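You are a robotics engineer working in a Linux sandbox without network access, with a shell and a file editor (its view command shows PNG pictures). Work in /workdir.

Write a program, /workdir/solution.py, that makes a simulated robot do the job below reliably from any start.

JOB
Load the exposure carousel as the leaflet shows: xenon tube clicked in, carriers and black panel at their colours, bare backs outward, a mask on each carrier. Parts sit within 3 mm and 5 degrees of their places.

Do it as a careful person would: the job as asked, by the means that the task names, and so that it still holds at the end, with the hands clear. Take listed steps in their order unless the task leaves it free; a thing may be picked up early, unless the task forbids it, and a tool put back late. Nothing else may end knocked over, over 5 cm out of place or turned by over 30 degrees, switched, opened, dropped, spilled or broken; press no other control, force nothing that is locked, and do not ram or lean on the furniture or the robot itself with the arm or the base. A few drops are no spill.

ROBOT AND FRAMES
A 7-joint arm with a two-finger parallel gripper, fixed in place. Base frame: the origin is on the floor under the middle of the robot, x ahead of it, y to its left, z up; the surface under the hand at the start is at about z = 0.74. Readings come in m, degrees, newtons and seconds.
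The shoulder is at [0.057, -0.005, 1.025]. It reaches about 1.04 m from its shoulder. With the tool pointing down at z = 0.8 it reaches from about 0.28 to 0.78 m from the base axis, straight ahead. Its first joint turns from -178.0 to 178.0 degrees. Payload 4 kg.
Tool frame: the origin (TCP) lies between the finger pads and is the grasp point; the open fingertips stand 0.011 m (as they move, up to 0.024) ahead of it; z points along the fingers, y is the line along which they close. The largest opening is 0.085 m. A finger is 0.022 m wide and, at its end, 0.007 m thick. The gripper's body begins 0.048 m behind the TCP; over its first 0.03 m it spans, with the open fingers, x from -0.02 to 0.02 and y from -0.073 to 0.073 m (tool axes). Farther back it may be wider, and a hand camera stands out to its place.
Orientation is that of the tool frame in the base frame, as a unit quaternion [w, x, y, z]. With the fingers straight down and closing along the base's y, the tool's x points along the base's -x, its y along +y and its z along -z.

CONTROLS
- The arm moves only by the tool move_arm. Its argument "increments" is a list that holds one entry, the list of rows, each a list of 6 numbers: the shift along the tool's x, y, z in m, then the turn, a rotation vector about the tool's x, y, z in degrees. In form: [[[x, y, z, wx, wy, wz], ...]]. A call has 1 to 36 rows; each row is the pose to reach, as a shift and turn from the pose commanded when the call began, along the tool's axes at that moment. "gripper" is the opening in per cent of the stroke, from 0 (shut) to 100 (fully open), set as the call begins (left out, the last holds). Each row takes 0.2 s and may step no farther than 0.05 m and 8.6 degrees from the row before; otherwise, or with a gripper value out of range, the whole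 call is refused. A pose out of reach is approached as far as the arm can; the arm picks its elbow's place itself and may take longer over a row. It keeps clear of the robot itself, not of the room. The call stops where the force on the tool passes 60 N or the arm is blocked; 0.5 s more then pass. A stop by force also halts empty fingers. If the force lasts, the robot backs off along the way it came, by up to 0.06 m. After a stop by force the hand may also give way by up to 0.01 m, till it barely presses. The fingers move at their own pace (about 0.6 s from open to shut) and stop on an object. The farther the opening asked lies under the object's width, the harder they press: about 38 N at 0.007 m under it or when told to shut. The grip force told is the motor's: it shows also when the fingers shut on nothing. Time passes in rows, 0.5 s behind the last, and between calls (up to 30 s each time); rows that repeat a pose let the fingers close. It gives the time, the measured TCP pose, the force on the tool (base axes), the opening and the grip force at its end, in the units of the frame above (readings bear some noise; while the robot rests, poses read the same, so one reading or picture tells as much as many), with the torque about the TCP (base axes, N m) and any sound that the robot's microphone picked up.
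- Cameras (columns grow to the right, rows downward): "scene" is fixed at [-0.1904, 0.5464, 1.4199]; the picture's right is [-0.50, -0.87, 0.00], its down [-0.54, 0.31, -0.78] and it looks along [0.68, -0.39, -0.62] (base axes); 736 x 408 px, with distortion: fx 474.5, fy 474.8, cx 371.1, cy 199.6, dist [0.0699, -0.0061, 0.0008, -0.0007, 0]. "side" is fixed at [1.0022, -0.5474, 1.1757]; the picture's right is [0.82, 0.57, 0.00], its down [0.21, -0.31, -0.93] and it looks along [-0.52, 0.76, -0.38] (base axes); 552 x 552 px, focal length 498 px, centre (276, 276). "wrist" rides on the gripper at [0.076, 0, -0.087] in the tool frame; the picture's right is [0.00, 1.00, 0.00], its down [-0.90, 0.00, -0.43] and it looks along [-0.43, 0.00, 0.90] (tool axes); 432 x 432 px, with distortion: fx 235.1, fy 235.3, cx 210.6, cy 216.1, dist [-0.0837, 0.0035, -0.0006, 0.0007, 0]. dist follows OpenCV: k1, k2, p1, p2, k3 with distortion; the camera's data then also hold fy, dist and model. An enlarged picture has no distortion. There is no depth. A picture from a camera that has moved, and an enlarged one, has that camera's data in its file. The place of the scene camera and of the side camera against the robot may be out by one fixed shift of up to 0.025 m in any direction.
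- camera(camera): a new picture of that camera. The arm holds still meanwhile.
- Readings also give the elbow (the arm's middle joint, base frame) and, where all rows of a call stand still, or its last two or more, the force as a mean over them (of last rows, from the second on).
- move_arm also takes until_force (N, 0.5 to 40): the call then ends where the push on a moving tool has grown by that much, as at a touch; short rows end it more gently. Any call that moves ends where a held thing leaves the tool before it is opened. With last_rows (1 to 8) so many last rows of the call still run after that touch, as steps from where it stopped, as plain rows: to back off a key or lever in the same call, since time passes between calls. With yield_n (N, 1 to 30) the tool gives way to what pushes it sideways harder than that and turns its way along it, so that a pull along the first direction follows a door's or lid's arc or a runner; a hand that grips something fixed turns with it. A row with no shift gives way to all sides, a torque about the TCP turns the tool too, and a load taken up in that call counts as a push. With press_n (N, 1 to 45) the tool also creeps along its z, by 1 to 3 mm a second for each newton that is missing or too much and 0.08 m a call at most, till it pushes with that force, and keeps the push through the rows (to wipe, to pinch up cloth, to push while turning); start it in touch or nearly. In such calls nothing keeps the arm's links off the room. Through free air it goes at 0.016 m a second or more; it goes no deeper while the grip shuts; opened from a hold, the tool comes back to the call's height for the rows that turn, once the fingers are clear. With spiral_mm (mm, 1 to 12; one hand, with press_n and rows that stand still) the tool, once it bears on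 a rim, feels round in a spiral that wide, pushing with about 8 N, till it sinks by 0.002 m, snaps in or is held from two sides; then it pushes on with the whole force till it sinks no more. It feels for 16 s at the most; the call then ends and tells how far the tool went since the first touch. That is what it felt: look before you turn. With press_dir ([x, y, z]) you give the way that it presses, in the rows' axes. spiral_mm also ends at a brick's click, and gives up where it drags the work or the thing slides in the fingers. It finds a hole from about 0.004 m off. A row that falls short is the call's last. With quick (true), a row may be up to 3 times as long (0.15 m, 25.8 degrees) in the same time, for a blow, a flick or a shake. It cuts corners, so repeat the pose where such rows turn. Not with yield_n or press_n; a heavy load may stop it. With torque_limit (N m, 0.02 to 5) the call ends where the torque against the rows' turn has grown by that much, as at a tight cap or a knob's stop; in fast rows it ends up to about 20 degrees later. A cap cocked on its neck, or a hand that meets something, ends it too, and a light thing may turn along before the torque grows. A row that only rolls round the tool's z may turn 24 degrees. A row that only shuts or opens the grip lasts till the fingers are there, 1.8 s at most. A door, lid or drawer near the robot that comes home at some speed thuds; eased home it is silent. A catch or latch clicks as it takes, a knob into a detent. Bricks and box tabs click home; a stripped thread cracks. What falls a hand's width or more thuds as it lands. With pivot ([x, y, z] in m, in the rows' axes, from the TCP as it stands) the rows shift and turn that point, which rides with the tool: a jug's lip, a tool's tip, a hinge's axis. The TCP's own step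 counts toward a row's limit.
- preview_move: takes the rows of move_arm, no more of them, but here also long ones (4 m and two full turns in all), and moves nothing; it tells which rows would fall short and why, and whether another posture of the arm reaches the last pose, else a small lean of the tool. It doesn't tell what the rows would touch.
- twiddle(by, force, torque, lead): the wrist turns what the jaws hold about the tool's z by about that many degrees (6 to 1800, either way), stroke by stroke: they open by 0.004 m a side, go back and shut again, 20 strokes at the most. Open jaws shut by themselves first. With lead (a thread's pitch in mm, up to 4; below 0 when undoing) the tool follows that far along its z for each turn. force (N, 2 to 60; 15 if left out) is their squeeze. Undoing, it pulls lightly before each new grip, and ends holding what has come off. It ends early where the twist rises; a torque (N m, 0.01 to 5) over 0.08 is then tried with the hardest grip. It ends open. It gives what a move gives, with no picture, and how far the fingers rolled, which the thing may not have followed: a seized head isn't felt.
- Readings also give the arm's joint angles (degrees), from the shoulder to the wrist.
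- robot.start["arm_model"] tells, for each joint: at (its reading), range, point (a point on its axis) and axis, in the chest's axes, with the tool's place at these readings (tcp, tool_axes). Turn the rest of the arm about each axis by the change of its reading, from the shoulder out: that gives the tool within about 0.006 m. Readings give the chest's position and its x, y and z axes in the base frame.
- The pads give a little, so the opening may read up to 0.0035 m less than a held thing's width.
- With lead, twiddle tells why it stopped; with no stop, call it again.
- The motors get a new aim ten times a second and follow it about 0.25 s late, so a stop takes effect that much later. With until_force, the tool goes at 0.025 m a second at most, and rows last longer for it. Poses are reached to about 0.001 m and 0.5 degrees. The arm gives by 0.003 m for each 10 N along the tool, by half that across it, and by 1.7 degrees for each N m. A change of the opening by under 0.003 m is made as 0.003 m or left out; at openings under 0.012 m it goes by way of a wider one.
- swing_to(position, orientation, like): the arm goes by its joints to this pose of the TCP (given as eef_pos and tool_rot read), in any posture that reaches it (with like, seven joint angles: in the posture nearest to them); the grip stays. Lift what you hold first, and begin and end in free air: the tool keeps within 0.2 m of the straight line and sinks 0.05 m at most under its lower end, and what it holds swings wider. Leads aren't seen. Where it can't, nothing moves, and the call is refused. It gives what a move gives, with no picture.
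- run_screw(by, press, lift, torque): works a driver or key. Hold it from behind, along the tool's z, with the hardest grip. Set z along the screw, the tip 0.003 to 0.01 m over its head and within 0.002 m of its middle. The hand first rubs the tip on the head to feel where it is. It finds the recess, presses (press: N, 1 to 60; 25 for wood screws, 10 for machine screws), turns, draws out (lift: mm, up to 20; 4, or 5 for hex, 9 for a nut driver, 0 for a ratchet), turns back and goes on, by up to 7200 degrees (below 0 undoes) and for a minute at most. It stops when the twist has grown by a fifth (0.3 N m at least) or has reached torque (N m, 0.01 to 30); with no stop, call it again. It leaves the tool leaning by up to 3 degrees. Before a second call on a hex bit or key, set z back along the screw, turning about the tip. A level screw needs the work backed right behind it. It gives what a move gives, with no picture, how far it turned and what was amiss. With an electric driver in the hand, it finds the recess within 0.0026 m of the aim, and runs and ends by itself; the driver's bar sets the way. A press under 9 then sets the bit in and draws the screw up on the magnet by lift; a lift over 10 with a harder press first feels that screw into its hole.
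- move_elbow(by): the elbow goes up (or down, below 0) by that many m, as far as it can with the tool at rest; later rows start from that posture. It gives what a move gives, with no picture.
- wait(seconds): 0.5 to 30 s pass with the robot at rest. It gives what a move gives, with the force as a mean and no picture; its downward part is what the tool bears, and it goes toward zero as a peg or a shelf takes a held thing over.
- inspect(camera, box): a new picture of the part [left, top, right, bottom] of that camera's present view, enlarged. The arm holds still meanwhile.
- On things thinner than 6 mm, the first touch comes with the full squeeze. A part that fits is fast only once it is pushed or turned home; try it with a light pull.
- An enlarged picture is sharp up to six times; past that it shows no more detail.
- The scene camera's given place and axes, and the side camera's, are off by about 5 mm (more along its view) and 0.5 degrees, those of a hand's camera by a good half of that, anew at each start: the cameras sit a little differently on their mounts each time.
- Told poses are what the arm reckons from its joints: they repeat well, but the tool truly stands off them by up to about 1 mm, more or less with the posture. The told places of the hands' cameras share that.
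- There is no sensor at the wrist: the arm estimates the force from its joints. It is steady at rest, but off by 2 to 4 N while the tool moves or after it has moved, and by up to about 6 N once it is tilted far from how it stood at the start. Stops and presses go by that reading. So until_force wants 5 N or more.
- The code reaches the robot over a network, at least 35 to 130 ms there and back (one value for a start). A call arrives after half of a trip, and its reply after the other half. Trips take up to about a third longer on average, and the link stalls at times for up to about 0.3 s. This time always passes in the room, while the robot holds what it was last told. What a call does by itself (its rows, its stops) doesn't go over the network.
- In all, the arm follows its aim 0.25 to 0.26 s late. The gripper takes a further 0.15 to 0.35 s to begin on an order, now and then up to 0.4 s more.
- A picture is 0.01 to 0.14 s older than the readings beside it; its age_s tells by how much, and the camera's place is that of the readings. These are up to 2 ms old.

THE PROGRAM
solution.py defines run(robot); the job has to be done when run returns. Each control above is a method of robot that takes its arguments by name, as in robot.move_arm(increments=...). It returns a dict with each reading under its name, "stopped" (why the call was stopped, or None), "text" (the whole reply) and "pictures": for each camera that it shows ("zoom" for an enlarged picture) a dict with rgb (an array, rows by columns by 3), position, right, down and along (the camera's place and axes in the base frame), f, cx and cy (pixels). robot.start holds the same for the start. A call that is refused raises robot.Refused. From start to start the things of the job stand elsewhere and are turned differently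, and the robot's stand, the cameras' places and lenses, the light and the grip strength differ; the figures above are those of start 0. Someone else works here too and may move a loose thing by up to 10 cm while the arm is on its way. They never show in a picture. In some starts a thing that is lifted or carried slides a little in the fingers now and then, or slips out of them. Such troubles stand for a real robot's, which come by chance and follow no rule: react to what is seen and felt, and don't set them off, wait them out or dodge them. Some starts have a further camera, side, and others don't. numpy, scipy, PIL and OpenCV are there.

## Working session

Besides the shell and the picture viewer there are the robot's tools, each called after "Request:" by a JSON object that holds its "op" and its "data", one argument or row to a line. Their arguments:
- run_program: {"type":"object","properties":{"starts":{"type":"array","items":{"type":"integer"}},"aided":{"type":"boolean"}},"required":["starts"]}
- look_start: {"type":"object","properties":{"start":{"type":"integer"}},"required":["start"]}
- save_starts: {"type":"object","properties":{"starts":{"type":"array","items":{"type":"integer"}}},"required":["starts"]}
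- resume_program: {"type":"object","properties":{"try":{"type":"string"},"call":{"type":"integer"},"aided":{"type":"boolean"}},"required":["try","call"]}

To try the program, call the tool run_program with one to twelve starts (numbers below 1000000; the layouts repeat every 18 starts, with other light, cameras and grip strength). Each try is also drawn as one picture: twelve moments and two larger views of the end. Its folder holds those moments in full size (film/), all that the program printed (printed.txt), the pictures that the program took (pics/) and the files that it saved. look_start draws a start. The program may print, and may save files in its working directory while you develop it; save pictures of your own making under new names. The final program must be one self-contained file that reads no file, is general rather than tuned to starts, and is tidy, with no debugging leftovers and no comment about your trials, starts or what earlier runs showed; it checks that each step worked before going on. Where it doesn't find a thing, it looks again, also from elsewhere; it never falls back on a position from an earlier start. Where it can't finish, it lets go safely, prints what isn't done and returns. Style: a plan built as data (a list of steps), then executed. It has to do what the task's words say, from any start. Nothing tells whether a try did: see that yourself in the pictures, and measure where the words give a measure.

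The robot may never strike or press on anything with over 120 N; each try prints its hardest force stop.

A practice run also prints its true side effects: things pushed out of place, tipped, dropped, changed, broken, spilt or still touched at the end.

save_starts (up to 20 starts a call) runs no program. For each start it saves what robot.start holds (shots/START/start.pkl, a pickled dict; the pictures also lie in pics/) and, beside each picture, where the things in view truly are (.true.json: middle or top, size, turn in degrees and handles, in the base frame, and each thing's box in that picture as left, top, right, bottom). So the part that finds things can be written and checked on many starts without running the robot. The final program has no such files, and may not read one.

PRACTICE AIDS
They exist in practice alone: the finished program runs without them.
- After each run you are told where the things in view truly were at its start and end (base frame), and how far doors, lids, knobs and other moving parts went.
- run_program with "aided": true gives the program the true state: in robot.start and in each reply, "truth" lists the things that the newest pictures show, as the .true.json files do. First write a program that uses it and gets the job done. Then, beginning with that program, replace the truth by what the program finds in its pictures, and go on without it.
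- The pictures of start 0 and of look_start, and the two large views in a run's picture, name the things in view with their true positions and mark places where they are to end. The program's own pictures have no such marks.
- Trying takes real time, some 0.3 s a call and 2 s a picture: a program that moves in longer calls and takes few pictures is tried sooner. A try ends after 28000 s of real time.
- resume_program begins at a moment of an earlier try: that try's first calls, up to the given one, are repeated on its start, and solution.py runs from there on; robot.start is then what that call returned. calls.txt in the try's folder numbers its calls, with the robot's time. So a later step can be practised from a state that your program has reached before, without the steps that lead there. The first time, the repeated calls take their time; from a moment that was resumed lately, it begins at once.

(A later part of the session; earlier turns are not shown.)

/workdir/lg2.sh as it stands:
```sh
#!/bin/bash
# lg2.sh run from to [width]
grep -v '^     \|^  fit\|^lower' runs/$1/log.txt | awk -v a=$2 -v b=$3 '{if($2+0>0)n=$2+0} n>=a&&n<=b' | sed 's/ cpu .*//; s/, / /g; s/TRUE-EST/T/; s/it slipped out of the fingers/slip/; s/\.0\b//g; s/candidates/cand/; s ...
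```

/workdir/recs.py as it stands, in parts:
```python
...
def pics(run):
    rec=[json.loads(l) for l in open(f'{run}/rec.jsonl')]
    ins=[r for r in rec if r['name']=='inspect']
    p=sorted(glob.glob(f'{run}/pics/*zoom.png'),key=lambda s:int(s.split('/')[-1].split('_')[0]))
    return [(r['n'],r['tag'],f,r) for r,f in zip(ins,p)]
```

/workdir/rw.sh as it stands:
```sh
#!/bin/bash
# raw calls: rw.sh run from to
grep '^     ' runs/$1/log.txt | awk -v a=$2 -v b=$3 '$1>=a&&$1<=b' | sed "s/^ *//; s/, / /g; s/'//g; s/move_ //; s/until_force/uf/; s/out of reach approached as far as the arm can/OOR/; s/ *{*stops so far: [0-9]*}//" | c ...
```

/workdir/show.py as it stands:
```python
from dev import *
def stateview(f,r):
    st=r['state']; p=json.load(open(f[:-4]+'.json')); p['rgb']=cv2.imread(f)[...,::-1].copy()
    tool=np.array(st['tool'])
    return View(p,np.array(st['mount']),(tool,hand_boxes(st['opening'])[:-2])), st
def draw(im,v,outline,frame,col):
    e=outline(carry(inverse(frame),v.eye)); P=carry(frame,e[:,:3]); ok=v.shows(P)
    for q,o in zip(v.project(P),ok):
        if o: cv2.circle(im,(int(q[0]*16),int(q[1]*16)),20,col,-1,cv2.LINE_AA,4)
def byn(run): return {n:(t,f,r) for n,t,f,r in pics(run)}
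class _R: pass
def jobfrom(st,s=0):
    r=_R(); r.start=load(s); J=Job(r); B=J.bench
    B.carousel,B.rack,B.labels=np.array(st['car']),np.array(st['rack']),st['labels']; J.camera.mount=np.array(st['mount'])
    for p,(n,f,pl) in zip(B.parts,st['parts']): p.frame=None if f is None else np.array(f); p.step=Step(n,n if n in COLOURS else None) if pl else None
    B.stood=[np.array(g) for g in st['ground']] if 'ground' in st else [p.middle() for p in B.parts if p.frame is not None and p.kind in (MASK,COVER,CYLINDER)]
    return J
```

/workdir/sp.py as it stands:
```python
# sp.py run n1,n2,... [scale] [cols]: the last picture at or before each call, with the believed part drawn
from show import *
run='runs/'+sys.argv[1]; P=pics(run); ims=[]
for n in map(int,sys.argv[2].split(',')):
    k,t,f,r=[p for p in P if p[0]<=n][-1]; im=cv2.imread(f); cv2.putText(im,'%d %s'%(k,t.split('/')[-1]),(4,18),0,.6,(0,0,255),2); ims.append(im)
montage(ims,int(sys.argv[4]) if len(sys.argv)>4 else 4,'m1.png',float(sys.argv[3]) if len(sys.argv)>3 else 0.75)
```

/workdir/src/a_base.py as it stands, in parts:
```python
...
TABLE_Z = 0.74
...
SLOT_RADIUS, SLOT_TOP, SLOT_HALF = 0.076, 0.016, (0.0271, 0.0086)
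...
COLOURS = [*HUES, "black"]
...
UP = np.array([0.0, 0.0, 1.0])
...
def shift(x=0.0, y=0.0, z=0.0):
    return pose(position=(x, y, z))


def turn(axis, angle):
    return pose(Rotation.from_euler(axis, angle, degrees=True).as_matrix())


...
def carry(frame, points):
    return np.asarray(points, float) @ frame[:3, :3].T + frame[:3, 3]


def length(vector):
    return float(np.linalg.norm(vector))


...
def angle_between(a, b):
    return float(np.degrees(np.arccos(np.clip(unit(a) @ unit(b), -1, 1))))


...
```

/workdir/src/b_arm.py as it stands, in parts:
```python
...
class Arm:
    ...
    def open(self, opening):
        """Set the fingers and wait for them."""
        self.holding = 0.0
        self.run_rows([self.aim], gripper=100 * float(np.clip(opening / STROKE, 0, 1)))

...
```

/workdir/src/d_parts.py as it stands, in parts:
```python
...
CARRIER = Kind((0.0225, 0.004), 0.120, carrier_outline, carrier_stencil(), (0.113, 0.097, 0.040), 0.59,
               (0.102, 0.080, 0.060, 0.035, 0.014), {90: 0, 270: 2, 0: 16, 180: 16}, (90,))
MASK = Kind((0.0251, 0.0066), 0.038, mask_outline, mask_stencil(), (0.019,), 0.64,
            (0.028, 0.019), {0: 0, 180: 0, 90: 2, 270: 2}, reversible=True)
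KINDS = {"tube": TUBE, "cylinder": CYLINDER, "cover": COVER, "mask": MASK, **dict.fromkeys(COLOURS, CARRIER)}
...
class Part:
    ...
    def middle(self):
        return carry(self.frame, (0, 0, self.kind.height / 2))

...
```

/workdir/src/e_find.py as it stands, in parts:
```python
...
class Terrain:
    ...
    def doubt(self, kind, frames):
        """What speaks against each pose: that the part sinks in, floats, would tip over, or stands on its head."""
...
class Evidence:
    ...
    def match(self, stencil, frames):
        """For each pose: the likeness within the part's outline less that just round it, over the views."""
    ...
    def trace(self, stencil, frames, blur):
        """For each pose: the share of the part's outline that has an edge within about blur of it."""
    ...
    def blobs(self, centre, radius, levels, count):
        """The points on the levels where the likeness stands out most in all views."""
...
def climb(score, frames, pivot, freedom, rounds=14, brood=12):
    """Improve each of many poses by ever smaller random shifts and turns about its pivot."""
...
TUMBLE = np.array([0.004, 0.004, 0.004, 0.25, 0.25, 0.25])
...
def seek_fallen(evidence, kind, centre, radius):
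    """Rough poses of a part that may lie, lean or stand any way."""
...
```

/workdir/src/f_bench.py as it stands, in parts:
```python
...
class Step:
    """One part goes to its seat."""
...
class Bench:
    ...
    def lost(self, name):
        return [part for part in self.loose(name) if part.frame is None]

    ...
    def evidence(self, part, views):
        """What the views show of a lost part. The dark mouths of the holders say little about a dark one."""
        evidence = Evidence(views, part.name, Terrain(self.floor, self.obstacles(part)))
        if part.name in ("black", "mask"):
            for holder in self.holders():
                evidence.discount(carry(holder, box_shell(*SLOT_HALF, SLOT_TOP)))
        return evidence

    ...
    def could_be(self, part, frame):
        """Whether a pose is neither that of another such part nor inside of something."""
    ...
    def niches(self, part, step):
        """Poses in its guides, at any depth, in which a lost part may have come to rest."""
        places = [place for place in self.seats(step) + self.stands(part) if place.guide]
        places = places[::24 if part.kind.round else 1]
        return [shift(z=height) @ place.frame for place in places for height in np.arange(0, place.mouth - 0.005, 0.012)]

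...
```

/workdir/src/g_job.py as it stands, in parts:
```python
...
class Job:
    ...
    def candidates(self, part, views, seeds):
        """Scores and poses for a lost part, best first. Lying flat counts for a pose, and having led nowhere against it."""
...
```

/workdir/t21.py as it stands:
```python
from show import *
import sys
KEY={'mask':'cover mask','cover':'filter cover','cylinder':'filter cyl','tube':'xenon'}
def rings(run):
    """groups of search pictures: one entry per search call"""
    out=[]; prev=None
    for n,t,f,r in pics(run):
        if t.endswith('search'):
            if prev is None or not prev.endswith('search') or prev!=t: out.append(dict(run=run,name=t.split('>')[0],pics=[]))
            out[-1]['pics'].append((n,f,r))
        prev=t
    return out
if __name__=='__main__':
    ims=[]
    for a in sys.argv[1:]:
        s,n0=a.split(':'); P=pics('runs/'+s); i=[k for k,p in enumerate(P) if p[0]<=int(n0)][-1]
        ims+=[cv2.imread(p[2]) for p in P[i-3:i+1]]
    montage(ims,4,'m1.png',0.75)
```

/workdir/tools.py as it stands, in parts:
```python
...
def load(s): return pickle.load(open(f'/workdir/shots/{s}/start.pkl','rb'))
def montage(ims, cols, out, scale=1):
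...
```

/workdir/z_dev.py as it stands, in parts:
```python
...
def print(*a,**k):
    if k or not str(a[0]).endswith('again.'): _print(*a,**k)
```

View /workdir/runs/016_start123/film.png

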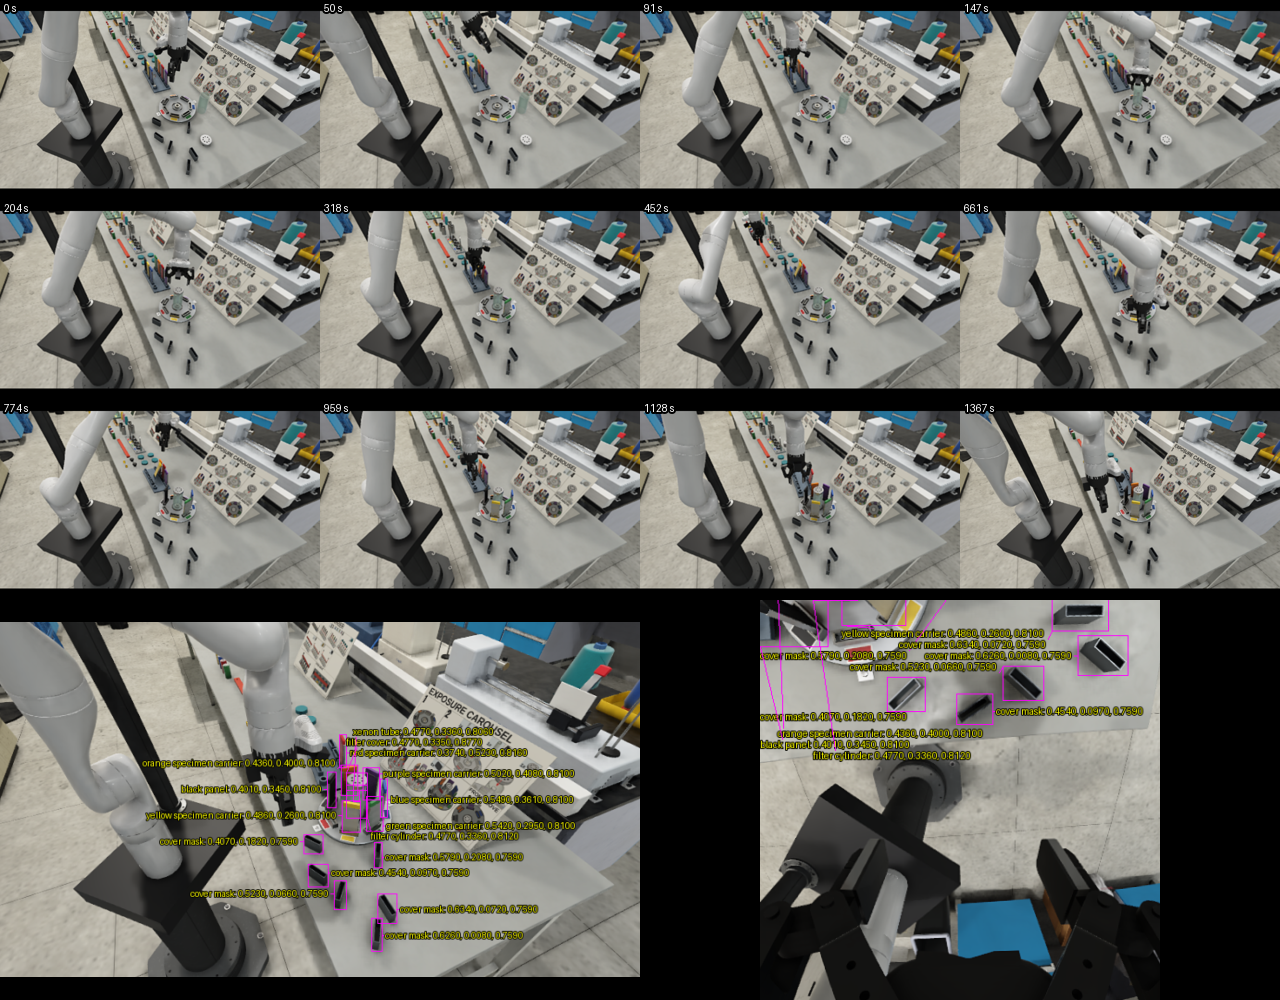

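```bash
cd /workdir; ./lg2.sh 016_start123 195 212 150; ./rw.sh 016_start123 200 208 170; python3 sp.py 016_start123 214,216,218,220,223,225,227,229 0.8 4
```

```text
examine 198 -> 
!! 207 yellow>yellow/t/put slip
confirm 212 -> yellow False  
200 1 {uf: 15} 259.1 [0.1985 0.5432 0.8954] [-0.2 -2.7 3.0] 0.0518 0.0 [64 44 -22 74 17 66 -45] 
201 1  259.9 [0.1994 0.5438 0.8959] [0.3 -2.7 3.9] 0.0518 0.2 [64 44 -22 73 17 66 -45] 
202 7 {uf: 8} 261.8 [0.1988 0.5435 0.8632] [0.5 -0.3 2.8] 0.0518 0.0 [64 46 -22 76 17 62 -46] 
203 1 {gripper: 43.5} 262.9 [0.1989 0.5435 0.8634] [0.6 -0.3 2.9] 0.0446 34.3 [64 46 -22 76 17 62 -46] 
204 2  263.9 [0.1989 0.5435 0.8634] [0.6 -0.4 3.0] 0.0446 33.7 [64 46 -22 76 17 62 -46] 
205 3  265.3 [0.1986 0.5434 0.904] [1.1 0.0 -0.4] 0.0446 34.2 [64 43 -22 73 16 67 -44] 
206 2  266.3 [0.2425 0.5549 0.9038] [1.1 0.0 1.2] 0.0425 2.5 [63 46 -18 67 14 70 -51] 
207 3  266.8 [0.2469 0.5502 0.9035] [-1.3 -0.4 2.3] 0.0371 0.2 [62 45 -18 68 14 69 -52] {stopped: stopped in row 1: the held thing left the tool; the commande}
208 2  267.9 [0.2472 0.5504 0.9299] [0.0 -2.2 0.4] 0.0367 0.0 [62 44 -18 65 13 73 -51] 
```

View /workdir/m1.png

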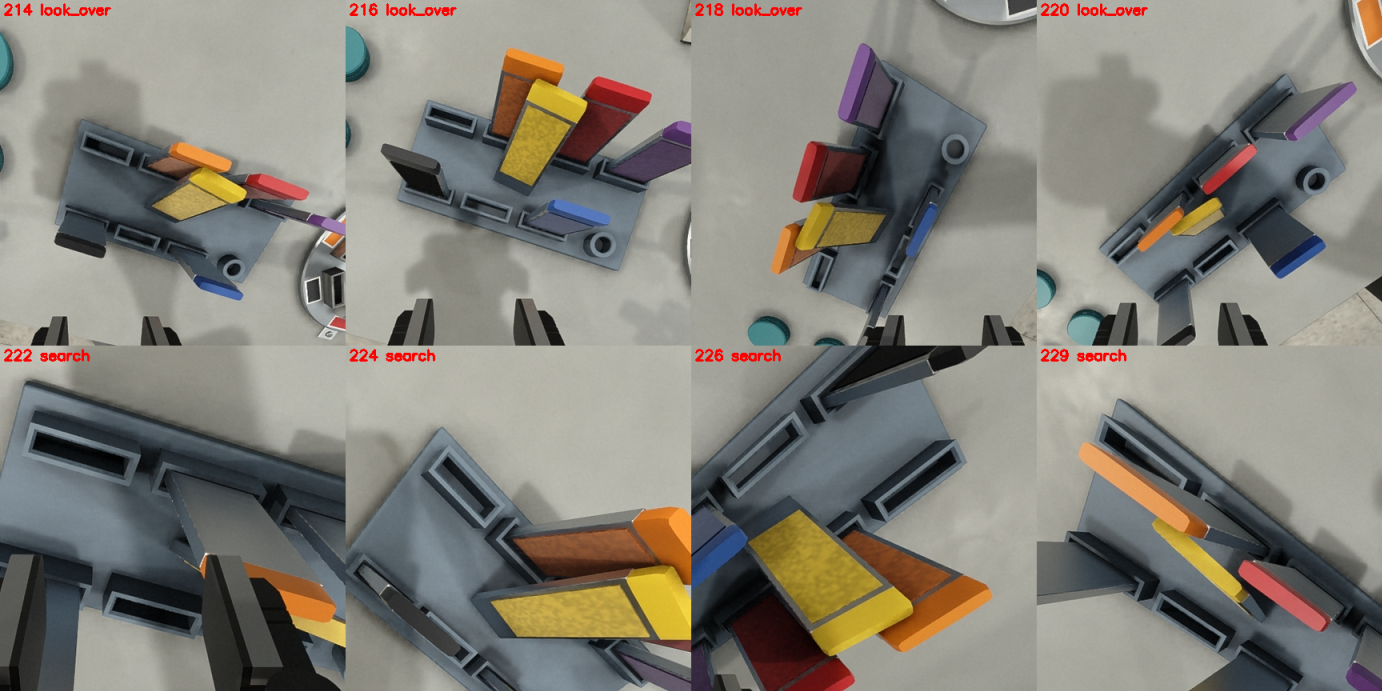

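```bash
cd /workdir; grep '^look_over' runs/016_start123/log.txt | head -3 | cut -c1-220; cat > t45.py <<'E'
from t21 import *
run='runs/016_start123'
A=byn(run); P=[A[n] for n in (214,216,218,220)]
J=jobfrom(A[222][2]['state']); B=J.bench
part=B.lost('yellow')[0]; k=CARRIER
V=[stateview(f,r)[0] for t,f,r in P]
print([(p.name,round(angle_between(p.frame[:3,2],UP),1)) for p in B.parts if p.kind is k and p.frame is not None])
E=B.evidence(part,V); spot=np.array([.247,.55,TABLE_Z])
print((1000*E.blobs(spot,0.18,TABLE_Z + np.arange(0.007, k.height + 0.03, 0.012),50)[:8]).round().tolist())
fr=np.array([B.rack@shift(x,y)@turn('z',yaw)@turn('x',-a) for x in np.arange(-0.04,0.02,0.005) for y in np.arange(-0.02,0.02,0.005) for yaw in (-20,-10,0,10,20) for a in (15,20,25,30)])
sc=E.match(k.stencil,fr)+E.trace(k.stencil,fr,0.003)
top=fr[np.argsort(-sc)[:10]]
g,s=climb(lambda f:0.5*E.match(k.stencil,f)+0.5*E.trace(k.stencil,f,0.001),top,k.height/2*UP,TUMBLE*0.3,30)
g=g[s.argmax()]; G=np.array([g])
print(s.max(),(1000*carry(g,(0,0,.06))).round(),angle_between(g[:3,2],UP),'match',E.match(k.stencil,G),'trace',E.trace(k.stencil,G,0.001),'doubt',E.terrain.doubt(k,G),B.could_be(part,g))
np.save('o4.npy',g)
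ims=[]
for (t,f,r),v,c in zip(P,V,E.cues):
    im=cv2.imread(f); draw(im,v,k.contour,g,(0,0,255)); ims+=[im]
ims+=[cv2.cvtColor((255*np.nan_to_num(c[1:-1,1:-1],nan=.3)).astype(np.uint8),cv2.COLOR_GRAY2BGR) for c in E.cues]
montage(ims,4,'m1.png',0.8)
E
python3 t45.py
```

```text
look_over 220 -> ([250.7, 546.6, 750.0], [0.0, 0.0, -47.4]) [('red', ''), ('orange', '')] cpu 2.9
look_over 245 -> ([250.7, 546.6, 750.0], [0.0, 0.0, -47.4]) [('red', ''), ('orange', '')] cpu 2.7
look_over 279 -> ([250.7, 546.6, 750.0], [0.0, 0.0, -47.4]) [('red', ''), ('orange', '')] cpu 3.2
[('red', 6.0), ('orange', 6.0), ('green', 0.0), ('blue', 0.0), ('purple', 0.0), ('black', 0.0)]
[[259.0, 568.0, 807.0]]
0.7933927693897505 [258. 566. 806.] 24.039157531393222 match [0.879] trace [0.708] doubt [0.] True
```

View /workdir/m1.png

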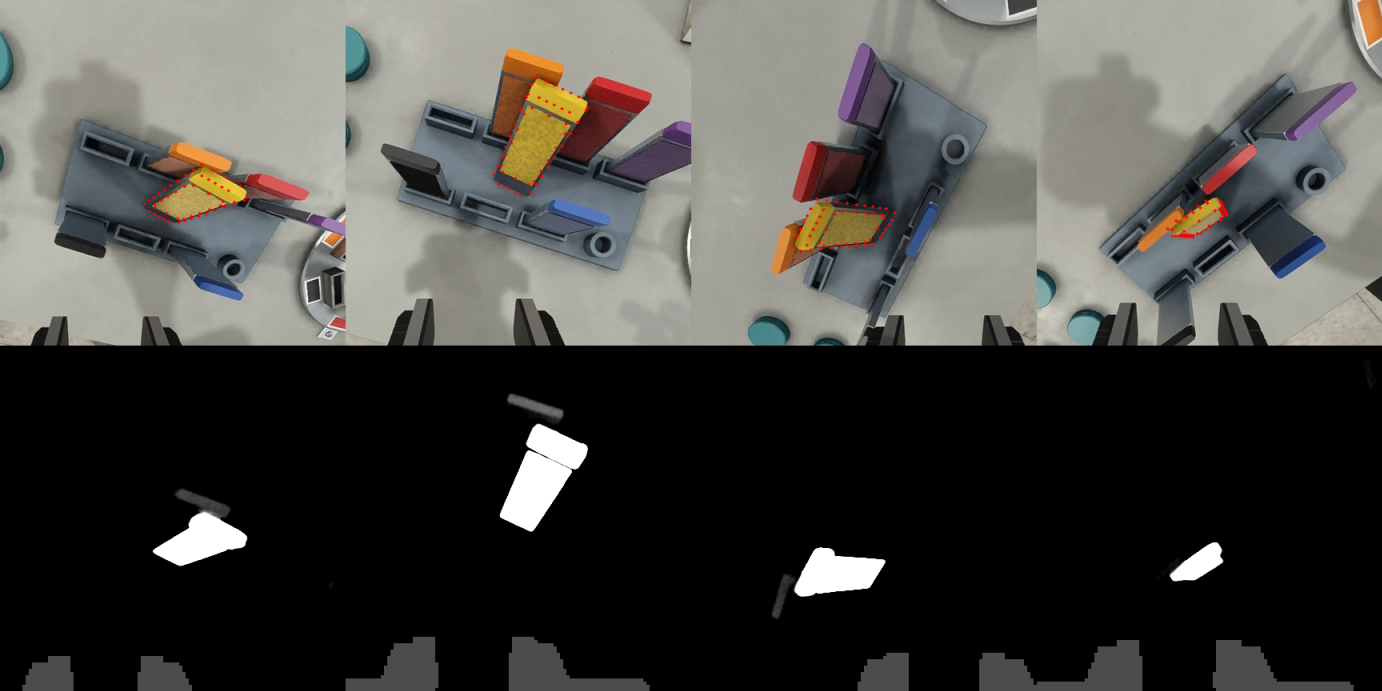

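```bash
cd /workdir; ./lg2.sh 016_start123 411 850 170 | grep -v '^cand' | head -70; python3 sp.py 016_start123 578,581,585,587,589,591,593,595,809,811,814,816,824,826,828,830 0.6 4
```

```text
search 411 -> yellow ([323.7 490.8 856.6] [106.5 60.4 -131.8]) 
!! 411 yellow>yellow/mv no grip gets at the yellow
perform 411 ===== blue to the blue slot
mv 411 -> blue cost 0+2.6 spot 0.102 side 90 tilt 0 slant 0/0 open 0.061 rel 0 final from [243.6 495.3 750]
examine 417 -> 
enter 441 -> True
confirm 445 -> blue True  
perform 445 ===== red to the red slot
!! 445 red>red/mv no grip gets at the red
perform 445 ===== purple to the purple slot
!! 445 purple>purple/mv no grip gets at the purple
perform 445 ===== black to the black slot
mv 445 -> black cost 0+0.6 spot 0.102 side 90 tilt 0 slant 0/0 open 0.061 rel 0 final from [154.2 592.4 750]
examine 451 -> 
enter 479 -> True
confirm 484 -> black True  
perform 484 ===== orange to the orange slot
!! 484 orange>orange/mv no grip gets at the orange
perform 484 ===== yellow to the yellow slot
confirm 490 -> yellow False  
look_over 499 -> ([250.7 546.6 750] [0 0 -47.4]) [('red' '') ('orange' '')]
search 508 -> yellow ([237.9 552.6 750.9] [-23.5 0.8 -54.5]) 
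mv 508 -> yellow cost 5.8+26.1 spot 0.06 side 90 tilt 30 slant 7/30 open 0.061 rel 0 ('STAGE' ([154.2 592.4 750] [0 0 -47.4])) from [237.9 552.6 750.9]
examine 515 -> 
enter 539 -> True
mv 541 -> yellow cost 0+2.6 spot 0.102 side 90 tilt 0 slant 0/0 open 0.061 rel 0 final from [155.5 591.7 750]
examine 547 -> 
enter 568 -> True
confirm 572 -> yellow True  
perform 572 ===== red to the red slot
confirm 576 -> red True LEANS 
mv 576 -> red cost 2.4+2.6 spot 0.102 side -90 tilt 0 slant 8/0 open 0.061 rel 0 final from [425 280.4 749.9]
!! 582 red>red/t/examine it is not where it was seen
confirm 587 -> red False  
look_over 595 -> ([250.7 546.6 750] [0 0 -47.4]) [('orange' '')]
look_over 619 -> ([250.7 546.6 750] [0 0 -47.4]) [('orange' '')]
search 635 -> red ([491.8 345.1 754] [90 0 -45.2]) 
!! 635 red>red/mv no grip gets at the red
perform 635 ===== purple to the purple slot
mv 635 -> purple cost 0+2.6 spot 0.102 side 90 tilt 0 slant 0/0 open 0.061 rel 0 final from [347.1 500.9 750]
examine 641 -> 
enter 662 -> True
confirm 666 -> purple True  
perform 666 ===== orange to the orange slot
confirm 670 -> orange False  
look_over 679 -> ([250.7 546.6 750] [0 0 -47.4]) []
search 687 -> orange ([258.3 596.4 750.3] [-6.4 -0.5 -47.3]) 
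mv 687 -> orange cost 0.3+2.6 spot 0.102 side 90 tilt 0 slant 6/0 open 0.061 rel 0 final from [258.3 596.4 750.3]
examine 693 -> 
enter 713 -> True
confirm 717 -> orange True  
perform 717 ===== red to the red slot
confirm 721 -> red False  
look_over 729 -> ([250.7 546.6 750] [0 0 -47.4]) []
look_over 753 -> ([250.7 546.6 750] [0 0 -47.4]) []
look_over 777 -> ([250.7 546.6 750] [0 0 -47.4]) []
search 785 -> red ([364.2 518.2 752.2] [-6.3 8.3 -56.6]) 
mv 785 -> red cost 0.5+6.1 spot 0.102 side 90 tilt 0 slant 10/0 open 0.061 rel 0 final from [364.2 518.2 752.2]
examine 791 -> 
!! 805 red>red/t/put slip
confirm 811 -> red True LEANS 
mv 811 -> red cost 2.4+2.6 spot 0.102 side -90 tilt 0 slant 8/0 open 0.061 rel 0 final from [426.2 281.3 750.1]
!! 817 red>red/t/examine it is not where it was seen
confirm 822 -> red False  
look_over 830 -> ([250.7 546.6 750] [0 0 -47.4]) []
search 847 -> red ([486.6 349.8 754] [90 -0 -41.5]) 
!! 847 red>red/mv no grip gets at the red
```

View /workdir/m1.png

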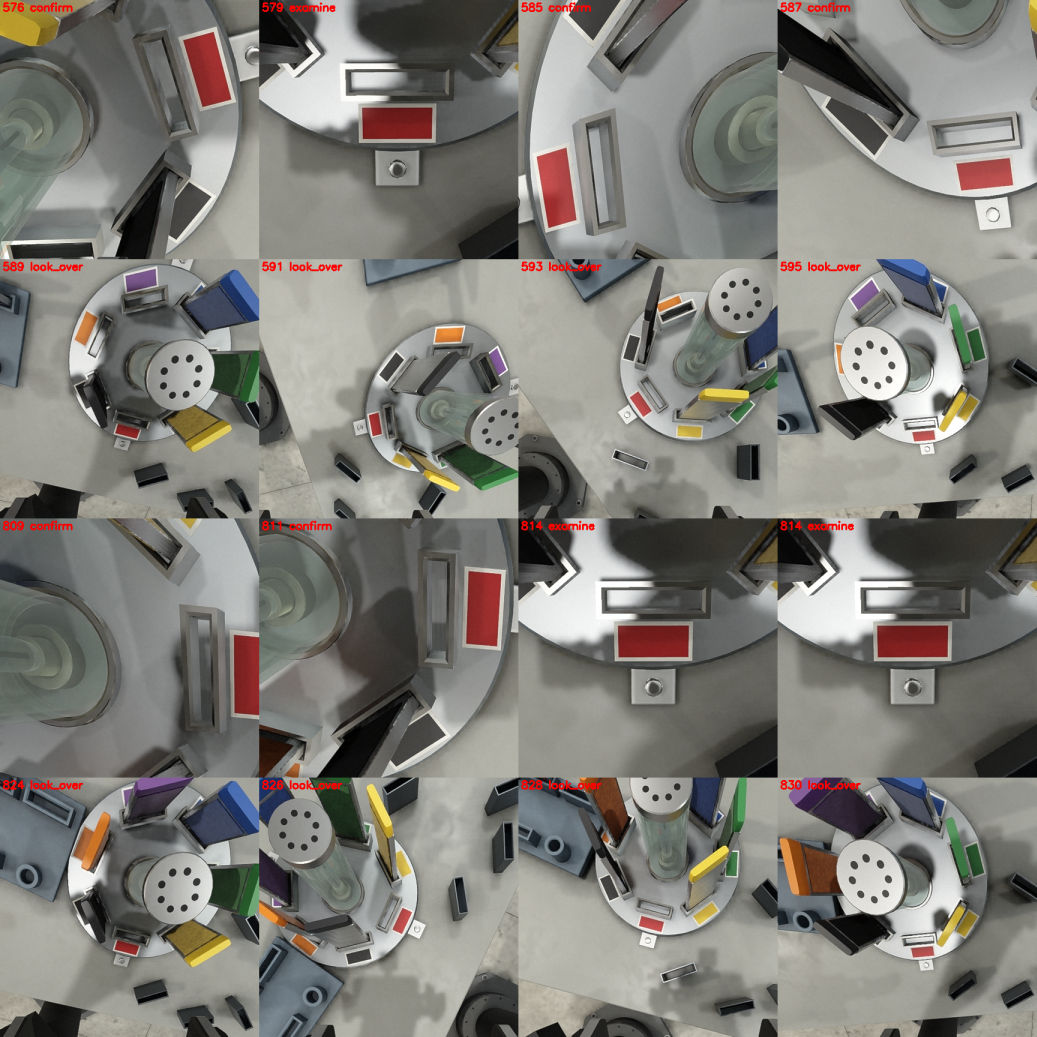

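```bash
cd /workdir; python3 sp.py 016_start123 495,499,673,675,677,679,773,775,779,781,783,785,788,791 0.62 5; ./rw.sh 016_start123 791 806 150
```

```text
792 1 {gripper: 71.8} 1254.1 [0.3874 0.5035 0.9195] [1.9 -0.5 3.3] 0.0608 0.1 [57 48 12 57 -19 80 -10] 
793 1 {uf: 15} 1255.2 [0.3858 0.5053 0.9047] [-0.5 -0.7 0.2] 0.0608 0.1 [57 49 12 58 -19 78 -10] 
794 1  1256.0 [0.387 0.5058 0.9052] [-0.5 -0.1 0.5] 0.0608 0.2 [57 49 12 58 -19 78 -10] 
795 1  1256.7 [0.3863 0.5069 0.9052] [0.5 -0.6 0.0] 0.0608 0.1 [57 49 12 58 -19 78 -10] 
796 1  1257.5 [0.3868 0.5054 0.9051] [1.5 -0.3 0.0] 0.0608 0.1 [57 49 12 58 -19 78 -10] 
797 1  1258.2 [0.3865 0.5067 0.9041] [2.0 -0.4 -0.3] 0.0608 0.2 [57 49 12 58 -19 78 -10] 
798 9 {uf: 8} 1260.6 [0.3833 0.5104 0.8643] [-0.5 -0.2 0.8] 0.0608 0.0 [57 52 11 61 -19 73 -9] 
799 1  1261.3 [0.3833 0.5104 0.8649] [-0.3 -0.5 0.9] 0.0608 0.1 [57 51 11 61 -19 73 -9] 
800 1  1262.0 [0.3828 0.5115 0.8637] [-0.5 -1.1 0.4] 0.0608 0.1 [58 52 11 61 -19 73 -9] 
801 1  1262.8 [0.383 0.5114 0.8639] [-0.4 -1.5 0.4] 0.0608 0.1 [58 52 11 61 -19 73 -9] 
802 1 {gripper: 43.5} 1264.6 [0.3828 0.5114 0.8641] [-1.3 1.0 0.2] 0.0454 34.1 [58 51 11 61 -19 73 -9] 
803 2  1265.6 [0.3828 0.5113 0.8641] [-1.6 1.0 0.3] 0.0454 34.3 [58 51 11 61 -19 73 -9] 
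804 3  1266.8 [0.3836 0.5118 0.9092] [0.9 -1.8 0.7] 0.0454 0.7 [58 49 11 57 -18 78 -11] 
805 11  1267.6 [0.3801 0.4988 0.9062] [0.6 -0.4 0.0] 0.0371 0.1 [59 47 14 63 -20 75 -13] {stopped: stopped in row 1: the held thing left the tool; the
806 1  1268.4 [0.3803 0.4984 0.93] [1.0 -1.3 1.4] 0.0371 0.1 [59 46 14 61 -19 78 -14] 
```

View /workdir/m1.png

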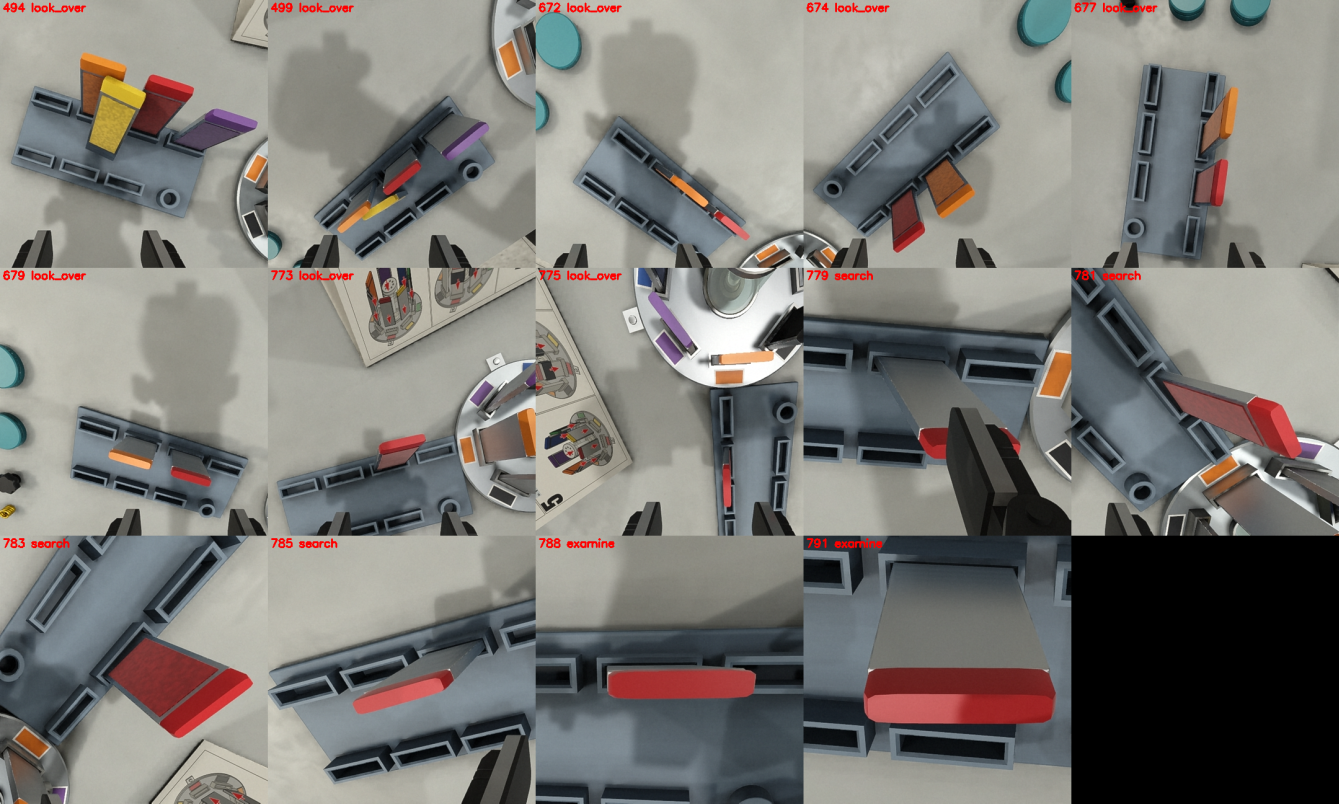

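```bash
cd /workdir; ./rw.sh 016_start123 686 716 130; python3 sp.py 016_start123 681,687,690,693,705,706,717,721,723,725,727,729 0.55 6; cat runs/016_start123/printed.txt | tail -5; ls runs/016_start123
```

```text
686 18  1081.0 [0.3282 0.5106 0.9328] [1.4 -3.2 2.2] 0.0518 0.0 [69 42 13 67 -9 72 -16] 
688 1 {gripper: 100.0} 1088.0 [0.3285 0.5104 0.9329] [1.5 -3.2 2.1] 0.085 0.1 [69 41 13 67 -9 72 -16] 
689 3  1089.2 [0.2214 0.5612 0.9305] [1.3 -2.2 2.4] 0.085 0.1 [77 47 10 56 -10 83 -25] 
691 2  1090.3 [0.2667 0.6047 0.9308] [0.8 -1.6 1.7] 0.085 0.1 [72 58 10 34 -11 94 -24] 
692 1 {uf: 15} 1091.6 [0.2674 0.6046 0.9117] [-0.8 -1.5 2.2] 0.085 0.1 [73 58 10 37 -11 91 -24] 
694 1 {gripper: 71.8} 1092.8 [0.2674 0.6046 0.9118] [-0.9 -1.5 2.0] 0.0608 0.0 [73 58 10 37 -11 91 -24] 
695 1 {uf: 15} 1093.9 [0.2667 0.6039 0.8976] [1.1 -1.7 1.2] 0.0608 0.0 [73 58 10 40 -11 88 -26] 
696 1  1094.7 [0.2661 0.6051 0.8979] [1.1 -2.5 0.8] 0.0608 0.1 [73 58 10 39 -11 89 -26] 
697 7 {uf: 8} 1096.6 [0.2669 0.6041 0.8636] [1.1 -1.6 2.7] 0.0608 0.0 [74 59 12 43 -12 84 -24] 
698 1  1097.4 [0.2664 0.6052 0.8636] [0.2 -2.3 2.1] 0.0608 0.1 [74 60 12 43 -12 84 -24] 
699 1  1098.1 [0.2664 0.6051 0.8635] [0.1 -2.1 2.2] 0.0608 0.0 [74 60 12 43 -12 84 -24] 
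700 1 {gripper: 43.5} 1099.8 [0.2667 0.6045 0.8639] [0.6 -1.3 1.6] 0.0454 34.1 [74 59 12 43 -12 84 -24] 
701 2  1100.8 [0.2667 0.6045 0.8639] [0.4 -1.2 1.3] 0.0454 34.5 [74 59 12 43 -12 84 -24] 
702 3  1102.1 [0.2667 0.6045 0.9046] [0.6 -0.5 0.3] 0.0454 33.9 [73 58 12 39 -12 90 -25] 
703 12  1105.0 [0.4361 0.4001 0.9055] [-0.3 -1.4 2.5] 0.0454 34.3 [43 39 -6 77 4 64 72] 
704 1 {uf: 15} 1105.8 [0.437 0.3996 0.9052] [-0.2 -1.1 2.2] 0.0454 33.8 [43 39 -6 77 4 64 72] 
707 4 {uf: 8} 1107.9 [0.4384 0.3982 0.8892] [0.3 -0.5 2.7] 0.0454 34.4 [43 40 -6 78 5 62 72] 
708 2 {uf: 8} 1108.8 [0.4385 0.3981 0.8837] [-0.7 -0.4 0.4] 0.0454 34.9 [43 41 -6 78 5 61 72] 
709 1  1109.6 [0.4381 0.399 0.885] [0.1 0.6 1.0] 0.0454 34.4 [43 41 -6 78 5 61 72] 
710 1  1110.3 [0.4376 0.3976 0.8838] [1.3 -0.2 1.2] 0.0454 34.2 [43 41 -6 78 5 61 72] 
711 1  1111.1 [0.4373 0.3989 0.8837] [0.7 -0.8 1.6] 0.0454 34.7 [43 41 -6 78 5 61 72] 
712 1  1111.8 [0.4373 0.3988 0.8837] [0.5 -0.6 1.5] 0.0454 34.5 [43 41 -6 78 5 61 72] 
713 10 {uf: 7} 1115.1 [0.4373 0.3989 0.8642] [2.5 1.9 1.6] 0.0454 33.5 [43 42 -6 80 5 58 72] 
714 1 {gripper: 61.2} 1116.2 [0.4374 0.3982 0.8639] [2.1 -0.8 1.3] 0.0518 0.0 [43 42 -6 80 5 58 72] 
715 3  1117.4 [0.4368 0.3974 0.9304] [1.0 -2.2 1.0] 0.0518 0.0 [43 38 -7 75 5 68 72] 
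716 1  1118.2 [0.437 0.3923 0.9337] [1.3 -0.6 1.5] 0.0518 0.0 [42 37 -7 75 4 68 71] 
Stopped: no grip gets at the red. Not done: red to the red slot; mask to the red slot; mask to the orange slot; mask to the yellow slot; mask to the green slot; mask to the blue slot; mask to the purple slot.
calls.txt
film
film.png
log.txt
pics
printed.txt
rec.jsonl
solution.py
truth0.json
```

View /workdir/m1.png

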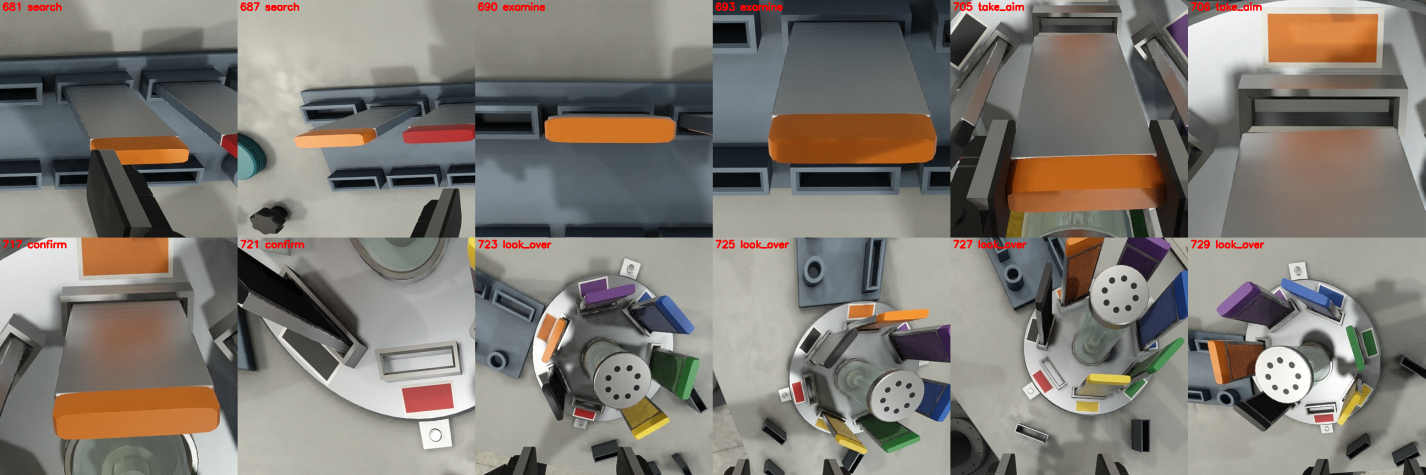

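```bash
cd /workdir; cat > t50.py <<'E'
from t21 import *
# every ring of four search pictures for carriers: best score found from the ring alone
from multiprocessing import Pool
def cases(kinds):
    for run in sorted(glob.glob('runs/01[0-9]_*')):
        for g in rings(run):
            name=g['name']
            if name not in kinds or len(g['pics'])<8: continue
            P=g['pics'][:8]; st=P[0][2]['state']; known=[carry(np.array(q[1]),(0,0,KINDS[q[0]].height/2)) for q in st['parts'] if q[0]==name and q[1] is not None]
            T=[x for n,f,r in P for x in (r['truth'] or []) if x['name'].startswith(KEY.get(name,name)) and all(length(np.array(x['centre'])-k)>0.012 for k in known)]
            yield run,name,P,(T[-1] if T else None)
E
sed -n 1,14p t21.py >/dev/null; python3 - <<'E'
import sys; sys.path.insert(0,'/workdir')
from t21 import *
from collections import Counter
for run in sorted(glob.glob('runs/01[0-9]_*')):
    L=pics(run); out=[]
    for i,(n,t,f,r) in enumerate(L):
        if 'search' in t and (i==0 or 'search' not in L[i-1][1]): out.append('%s:%d'%(t.split('>')[0][:3],n))
    if out: print(run[5:8],run[14:],*out,end=' | ')
E
```

```text
012 1 blu:202 yel:271 red:404 ora:442 bla:741 ora:920 | 012 6 tub:62 cyl:133 cov:200 gre:265 blu:357 bla:457 ora:494 mas:651 mas:686 mas:762 mas:825 cov:889 cov:992 cov:1073 cov:1159 cov:1191 | 012 7 tub:68 cyl:137 gre:234 blu:274 yel:310 pur:411 ora:482 bla:517 blu:577 mas:695 mas:728 mas:764 mas:833 | 012 9 yel:184 blu:264 red:297 red:384 red:426 pur:484 pur:521 pur:549 bla:586 blu:751 mas:826 mas:2142 mas:2209 mas:2294 mas:2377 mas:3350 | 013 0 tub:69 cyl:140 cov:230 blu:340 yel:458 pur:528 ora:673 bla:775 mas:920 | 013 10 cyl:98 cov:166 gre:234 blu:305 blu:376 pur:505 bla:619 bla:653 bla:681 bla:721 bla:757 bla:790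 bla:828 bla:870 bla:904 mas:1012 mas:1092 mas:1159 | 013 12 cyl:103 cov:175 yel:363 pur:437 pur:580 red:692 bla:827 bla:871 bla:899 pur:968 bla:1093 bla:1129 bla:1172 bla:1201 | 013 14 tub:70 cov:172 gre:243 gre:270 gre:297 gre:324 gre:351 blu:442 red:520 pur:618 pur:657 bla:793 bla:1003 ora:1074 gre:1169 | 013 2 cyl:94 cov:169 gre:235 blu:349 bla:515 mas:784 | 013 3 tub:67 cov:199 blu:303 yel:413 yel:467 bla:643 mas:794 mas:833 mas:907 mas:943 | 013 5 tub:70 cov:166 gre:236 yel:295 pur:428 bla:537 bla:570 bla:602 bla:634 bla:664 bla:691 ora:743 ora:829 bla:877 bla:906 bla:945 bla:967 bla:998 bla:1028 bla:1068 bla:1098 bla:1127 bla:1152 bla:1193 bla:1222 bla:1252 bla:1280 | 013 8 gre:171 blu:275 yel:345 yel:373 yel:422 yel:453 yel:484 yel:514 pur:553 ora:662 yel:749 mas:856 mas:1004 | 014 5 bla:2 bla:50 bla:79 bla:108 bla:143 bla:173 bla:206 bla:236 bla:266 bla:297 bla:328 bla:363 bla:395 bla:424 bla:458 bla:490 bla:520 | 015 100 mas:527 | 015 102 cov:130 pur:300 bla:437 | 015 104 yel:214 yel:268 mas:500 | 015 105 cov:121 gre:230 | 015 108 yel:260 pur:316 mas:660 mas:867 | 015 109 ora:330 | 015 111 cov:128 | 016 115 mas:568 | 016 118 bla:367 | 016 119 mas:419 | 016 120 cyl:95 cov:232 blu:347 | 016 122 mas:458 | 016 123 yel:214 yel:492 red:589 ora:672 red:723 red:824 | 
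```

```bash
cd /workdir; cat > t50.py <<'E'
from t21 import *
from multiprocessing import Pool
def cases(kinds):
    for run in sorted(glob.glob('runs/01[2-9]_*')):
        L=pics(run)
        for i,(n,t,f,r) in enumerate(L):
            name=t.split('>')[0]
            if 'search' in t and (i==0 or 'search' not in L[i-1][1]) and name in kinds and len(L)>i+5:
                if run.endswith('014_start5') and n>80 or run.endswith('013_start5') and n>900: continue
                yield run,name,L[i:i+5],L[i:i+8]
def work(c):
    run,name,P,Q=c; st=P[4][3]['state'] if 'search' in P[4][1] else P[3][3]['state']
    J=jobfrom(st); B=J.bench; k=KINDS[name]
    if not B.lost(name): return None
    part=B.lost(name)[0]; t0=time.process_time()
    known=[q.middle() for q in B.parts if q.name==name and q.frame is not None]
    T=[x for n,t,f,r in Q for x in (r['truth'] or []) if x['name'].startswith(KEY.get(name,name)) and all(length(np.array(x['centre'])-q)>0.012 for q in known)]
    V=[stateview(f,r)[0] for n,t,f,r in P[:4]]; spot=np.mean([v.eye for v in V],axis=0); spot[2]=TABLE_Z
    step=Step(name,name if k is CARRIER else 'red' if k is MASK else None,mouth=SLOT_TOP)
    C=J.candidates(part,V,seek_fallen(B.evidence(part,V),k,spot,0.18)+(B.niches(part,step) if k is not MASK else []))
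    if not C: return run[5:8]+'_'+run[14:],P[0][0],name,0,np.eye(4),-1,0
    s,f=C[0]; d=1000*length(carry(f,k.height/2*UP)-T[-1]['centre']) if T else -1
    return run[5:8]+'_'+run[14:],P[0][0],name,float(s),f,d,time.process_time()-t0
if __name__=='__main__':
    kinds=COLOURS if sys.argv[2]=='carrier' else sys.argv[2].split(',')
    with Pool(2) as p: R=[r for r in p.map(work,list(cases(kinds)),1) if r]
    pickle.dump(R,open(sys.argv[1],'wb'))
    print(len(R),'mean %.3f'%np.mean([r[3] for r in R]),'cpu %.1f'%np.mean([r[6] for r in R]),'far:',[(r[0],r[1],r[2][:3],round(r[3],2),round(r[5])) for r in R if r[5]>6])
    if len(sys.argv)>3:
        O={(r[0],r[1]):r for r in pickle.load(open(sys.argv[3],'rb'))}
        print('changed:',[(r[0],r[1],r[2][:3],round(o[3],2),round(r[3],2),round(o[5]),round(r[5])) for r in R for o in [O.get((r[0],r[1]))] if o and abs(o[3]-r[3])>0.04])
E
export OMP_NUM_THREADS=1 OPENBLAS_NUM_THREADS=1; time python3 t50.py s_old.pkl carrier
```

```text
119 mean 0.729 cpu 7.4 far: [('012_6', 265, 'gre', 0.24, 313), ('012_7', 274, 'blu', 0.57, 14), ('012_7', 411, 'pur', 0.73, 14), ('012_7', 482, 'ora', 0.69, 35), ('012_7', 577, 'blu', 0.52, 61), ('012_9', 484, 'pur', 0.71, 8), ('013_0', 340, 'blu', 0.66, 26), ('013_10', 790, 'bla', 0.6, 380), ('013_12', 437, 'pur', 0.49, 84), ('013_12', 871, 'bla', 0.51, 184), ('013_12', 899, 'bla', 0.59, 202), ('013_12', 1093, 'bla', 0.53, 313), ('013_12', 1129, 'bla', 0.44, 220), ('013_12', 1201, 'bla', 0.56, 212), ('013_8', 345, 'yel', 0.48, 65), ('013_8', 373, 'yel', 0.54, 70), ('013_8', 553, 'pur', 0.66, 7)]
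real	7m57.911s
user	14m43.537s
sys	0m3.067s
```

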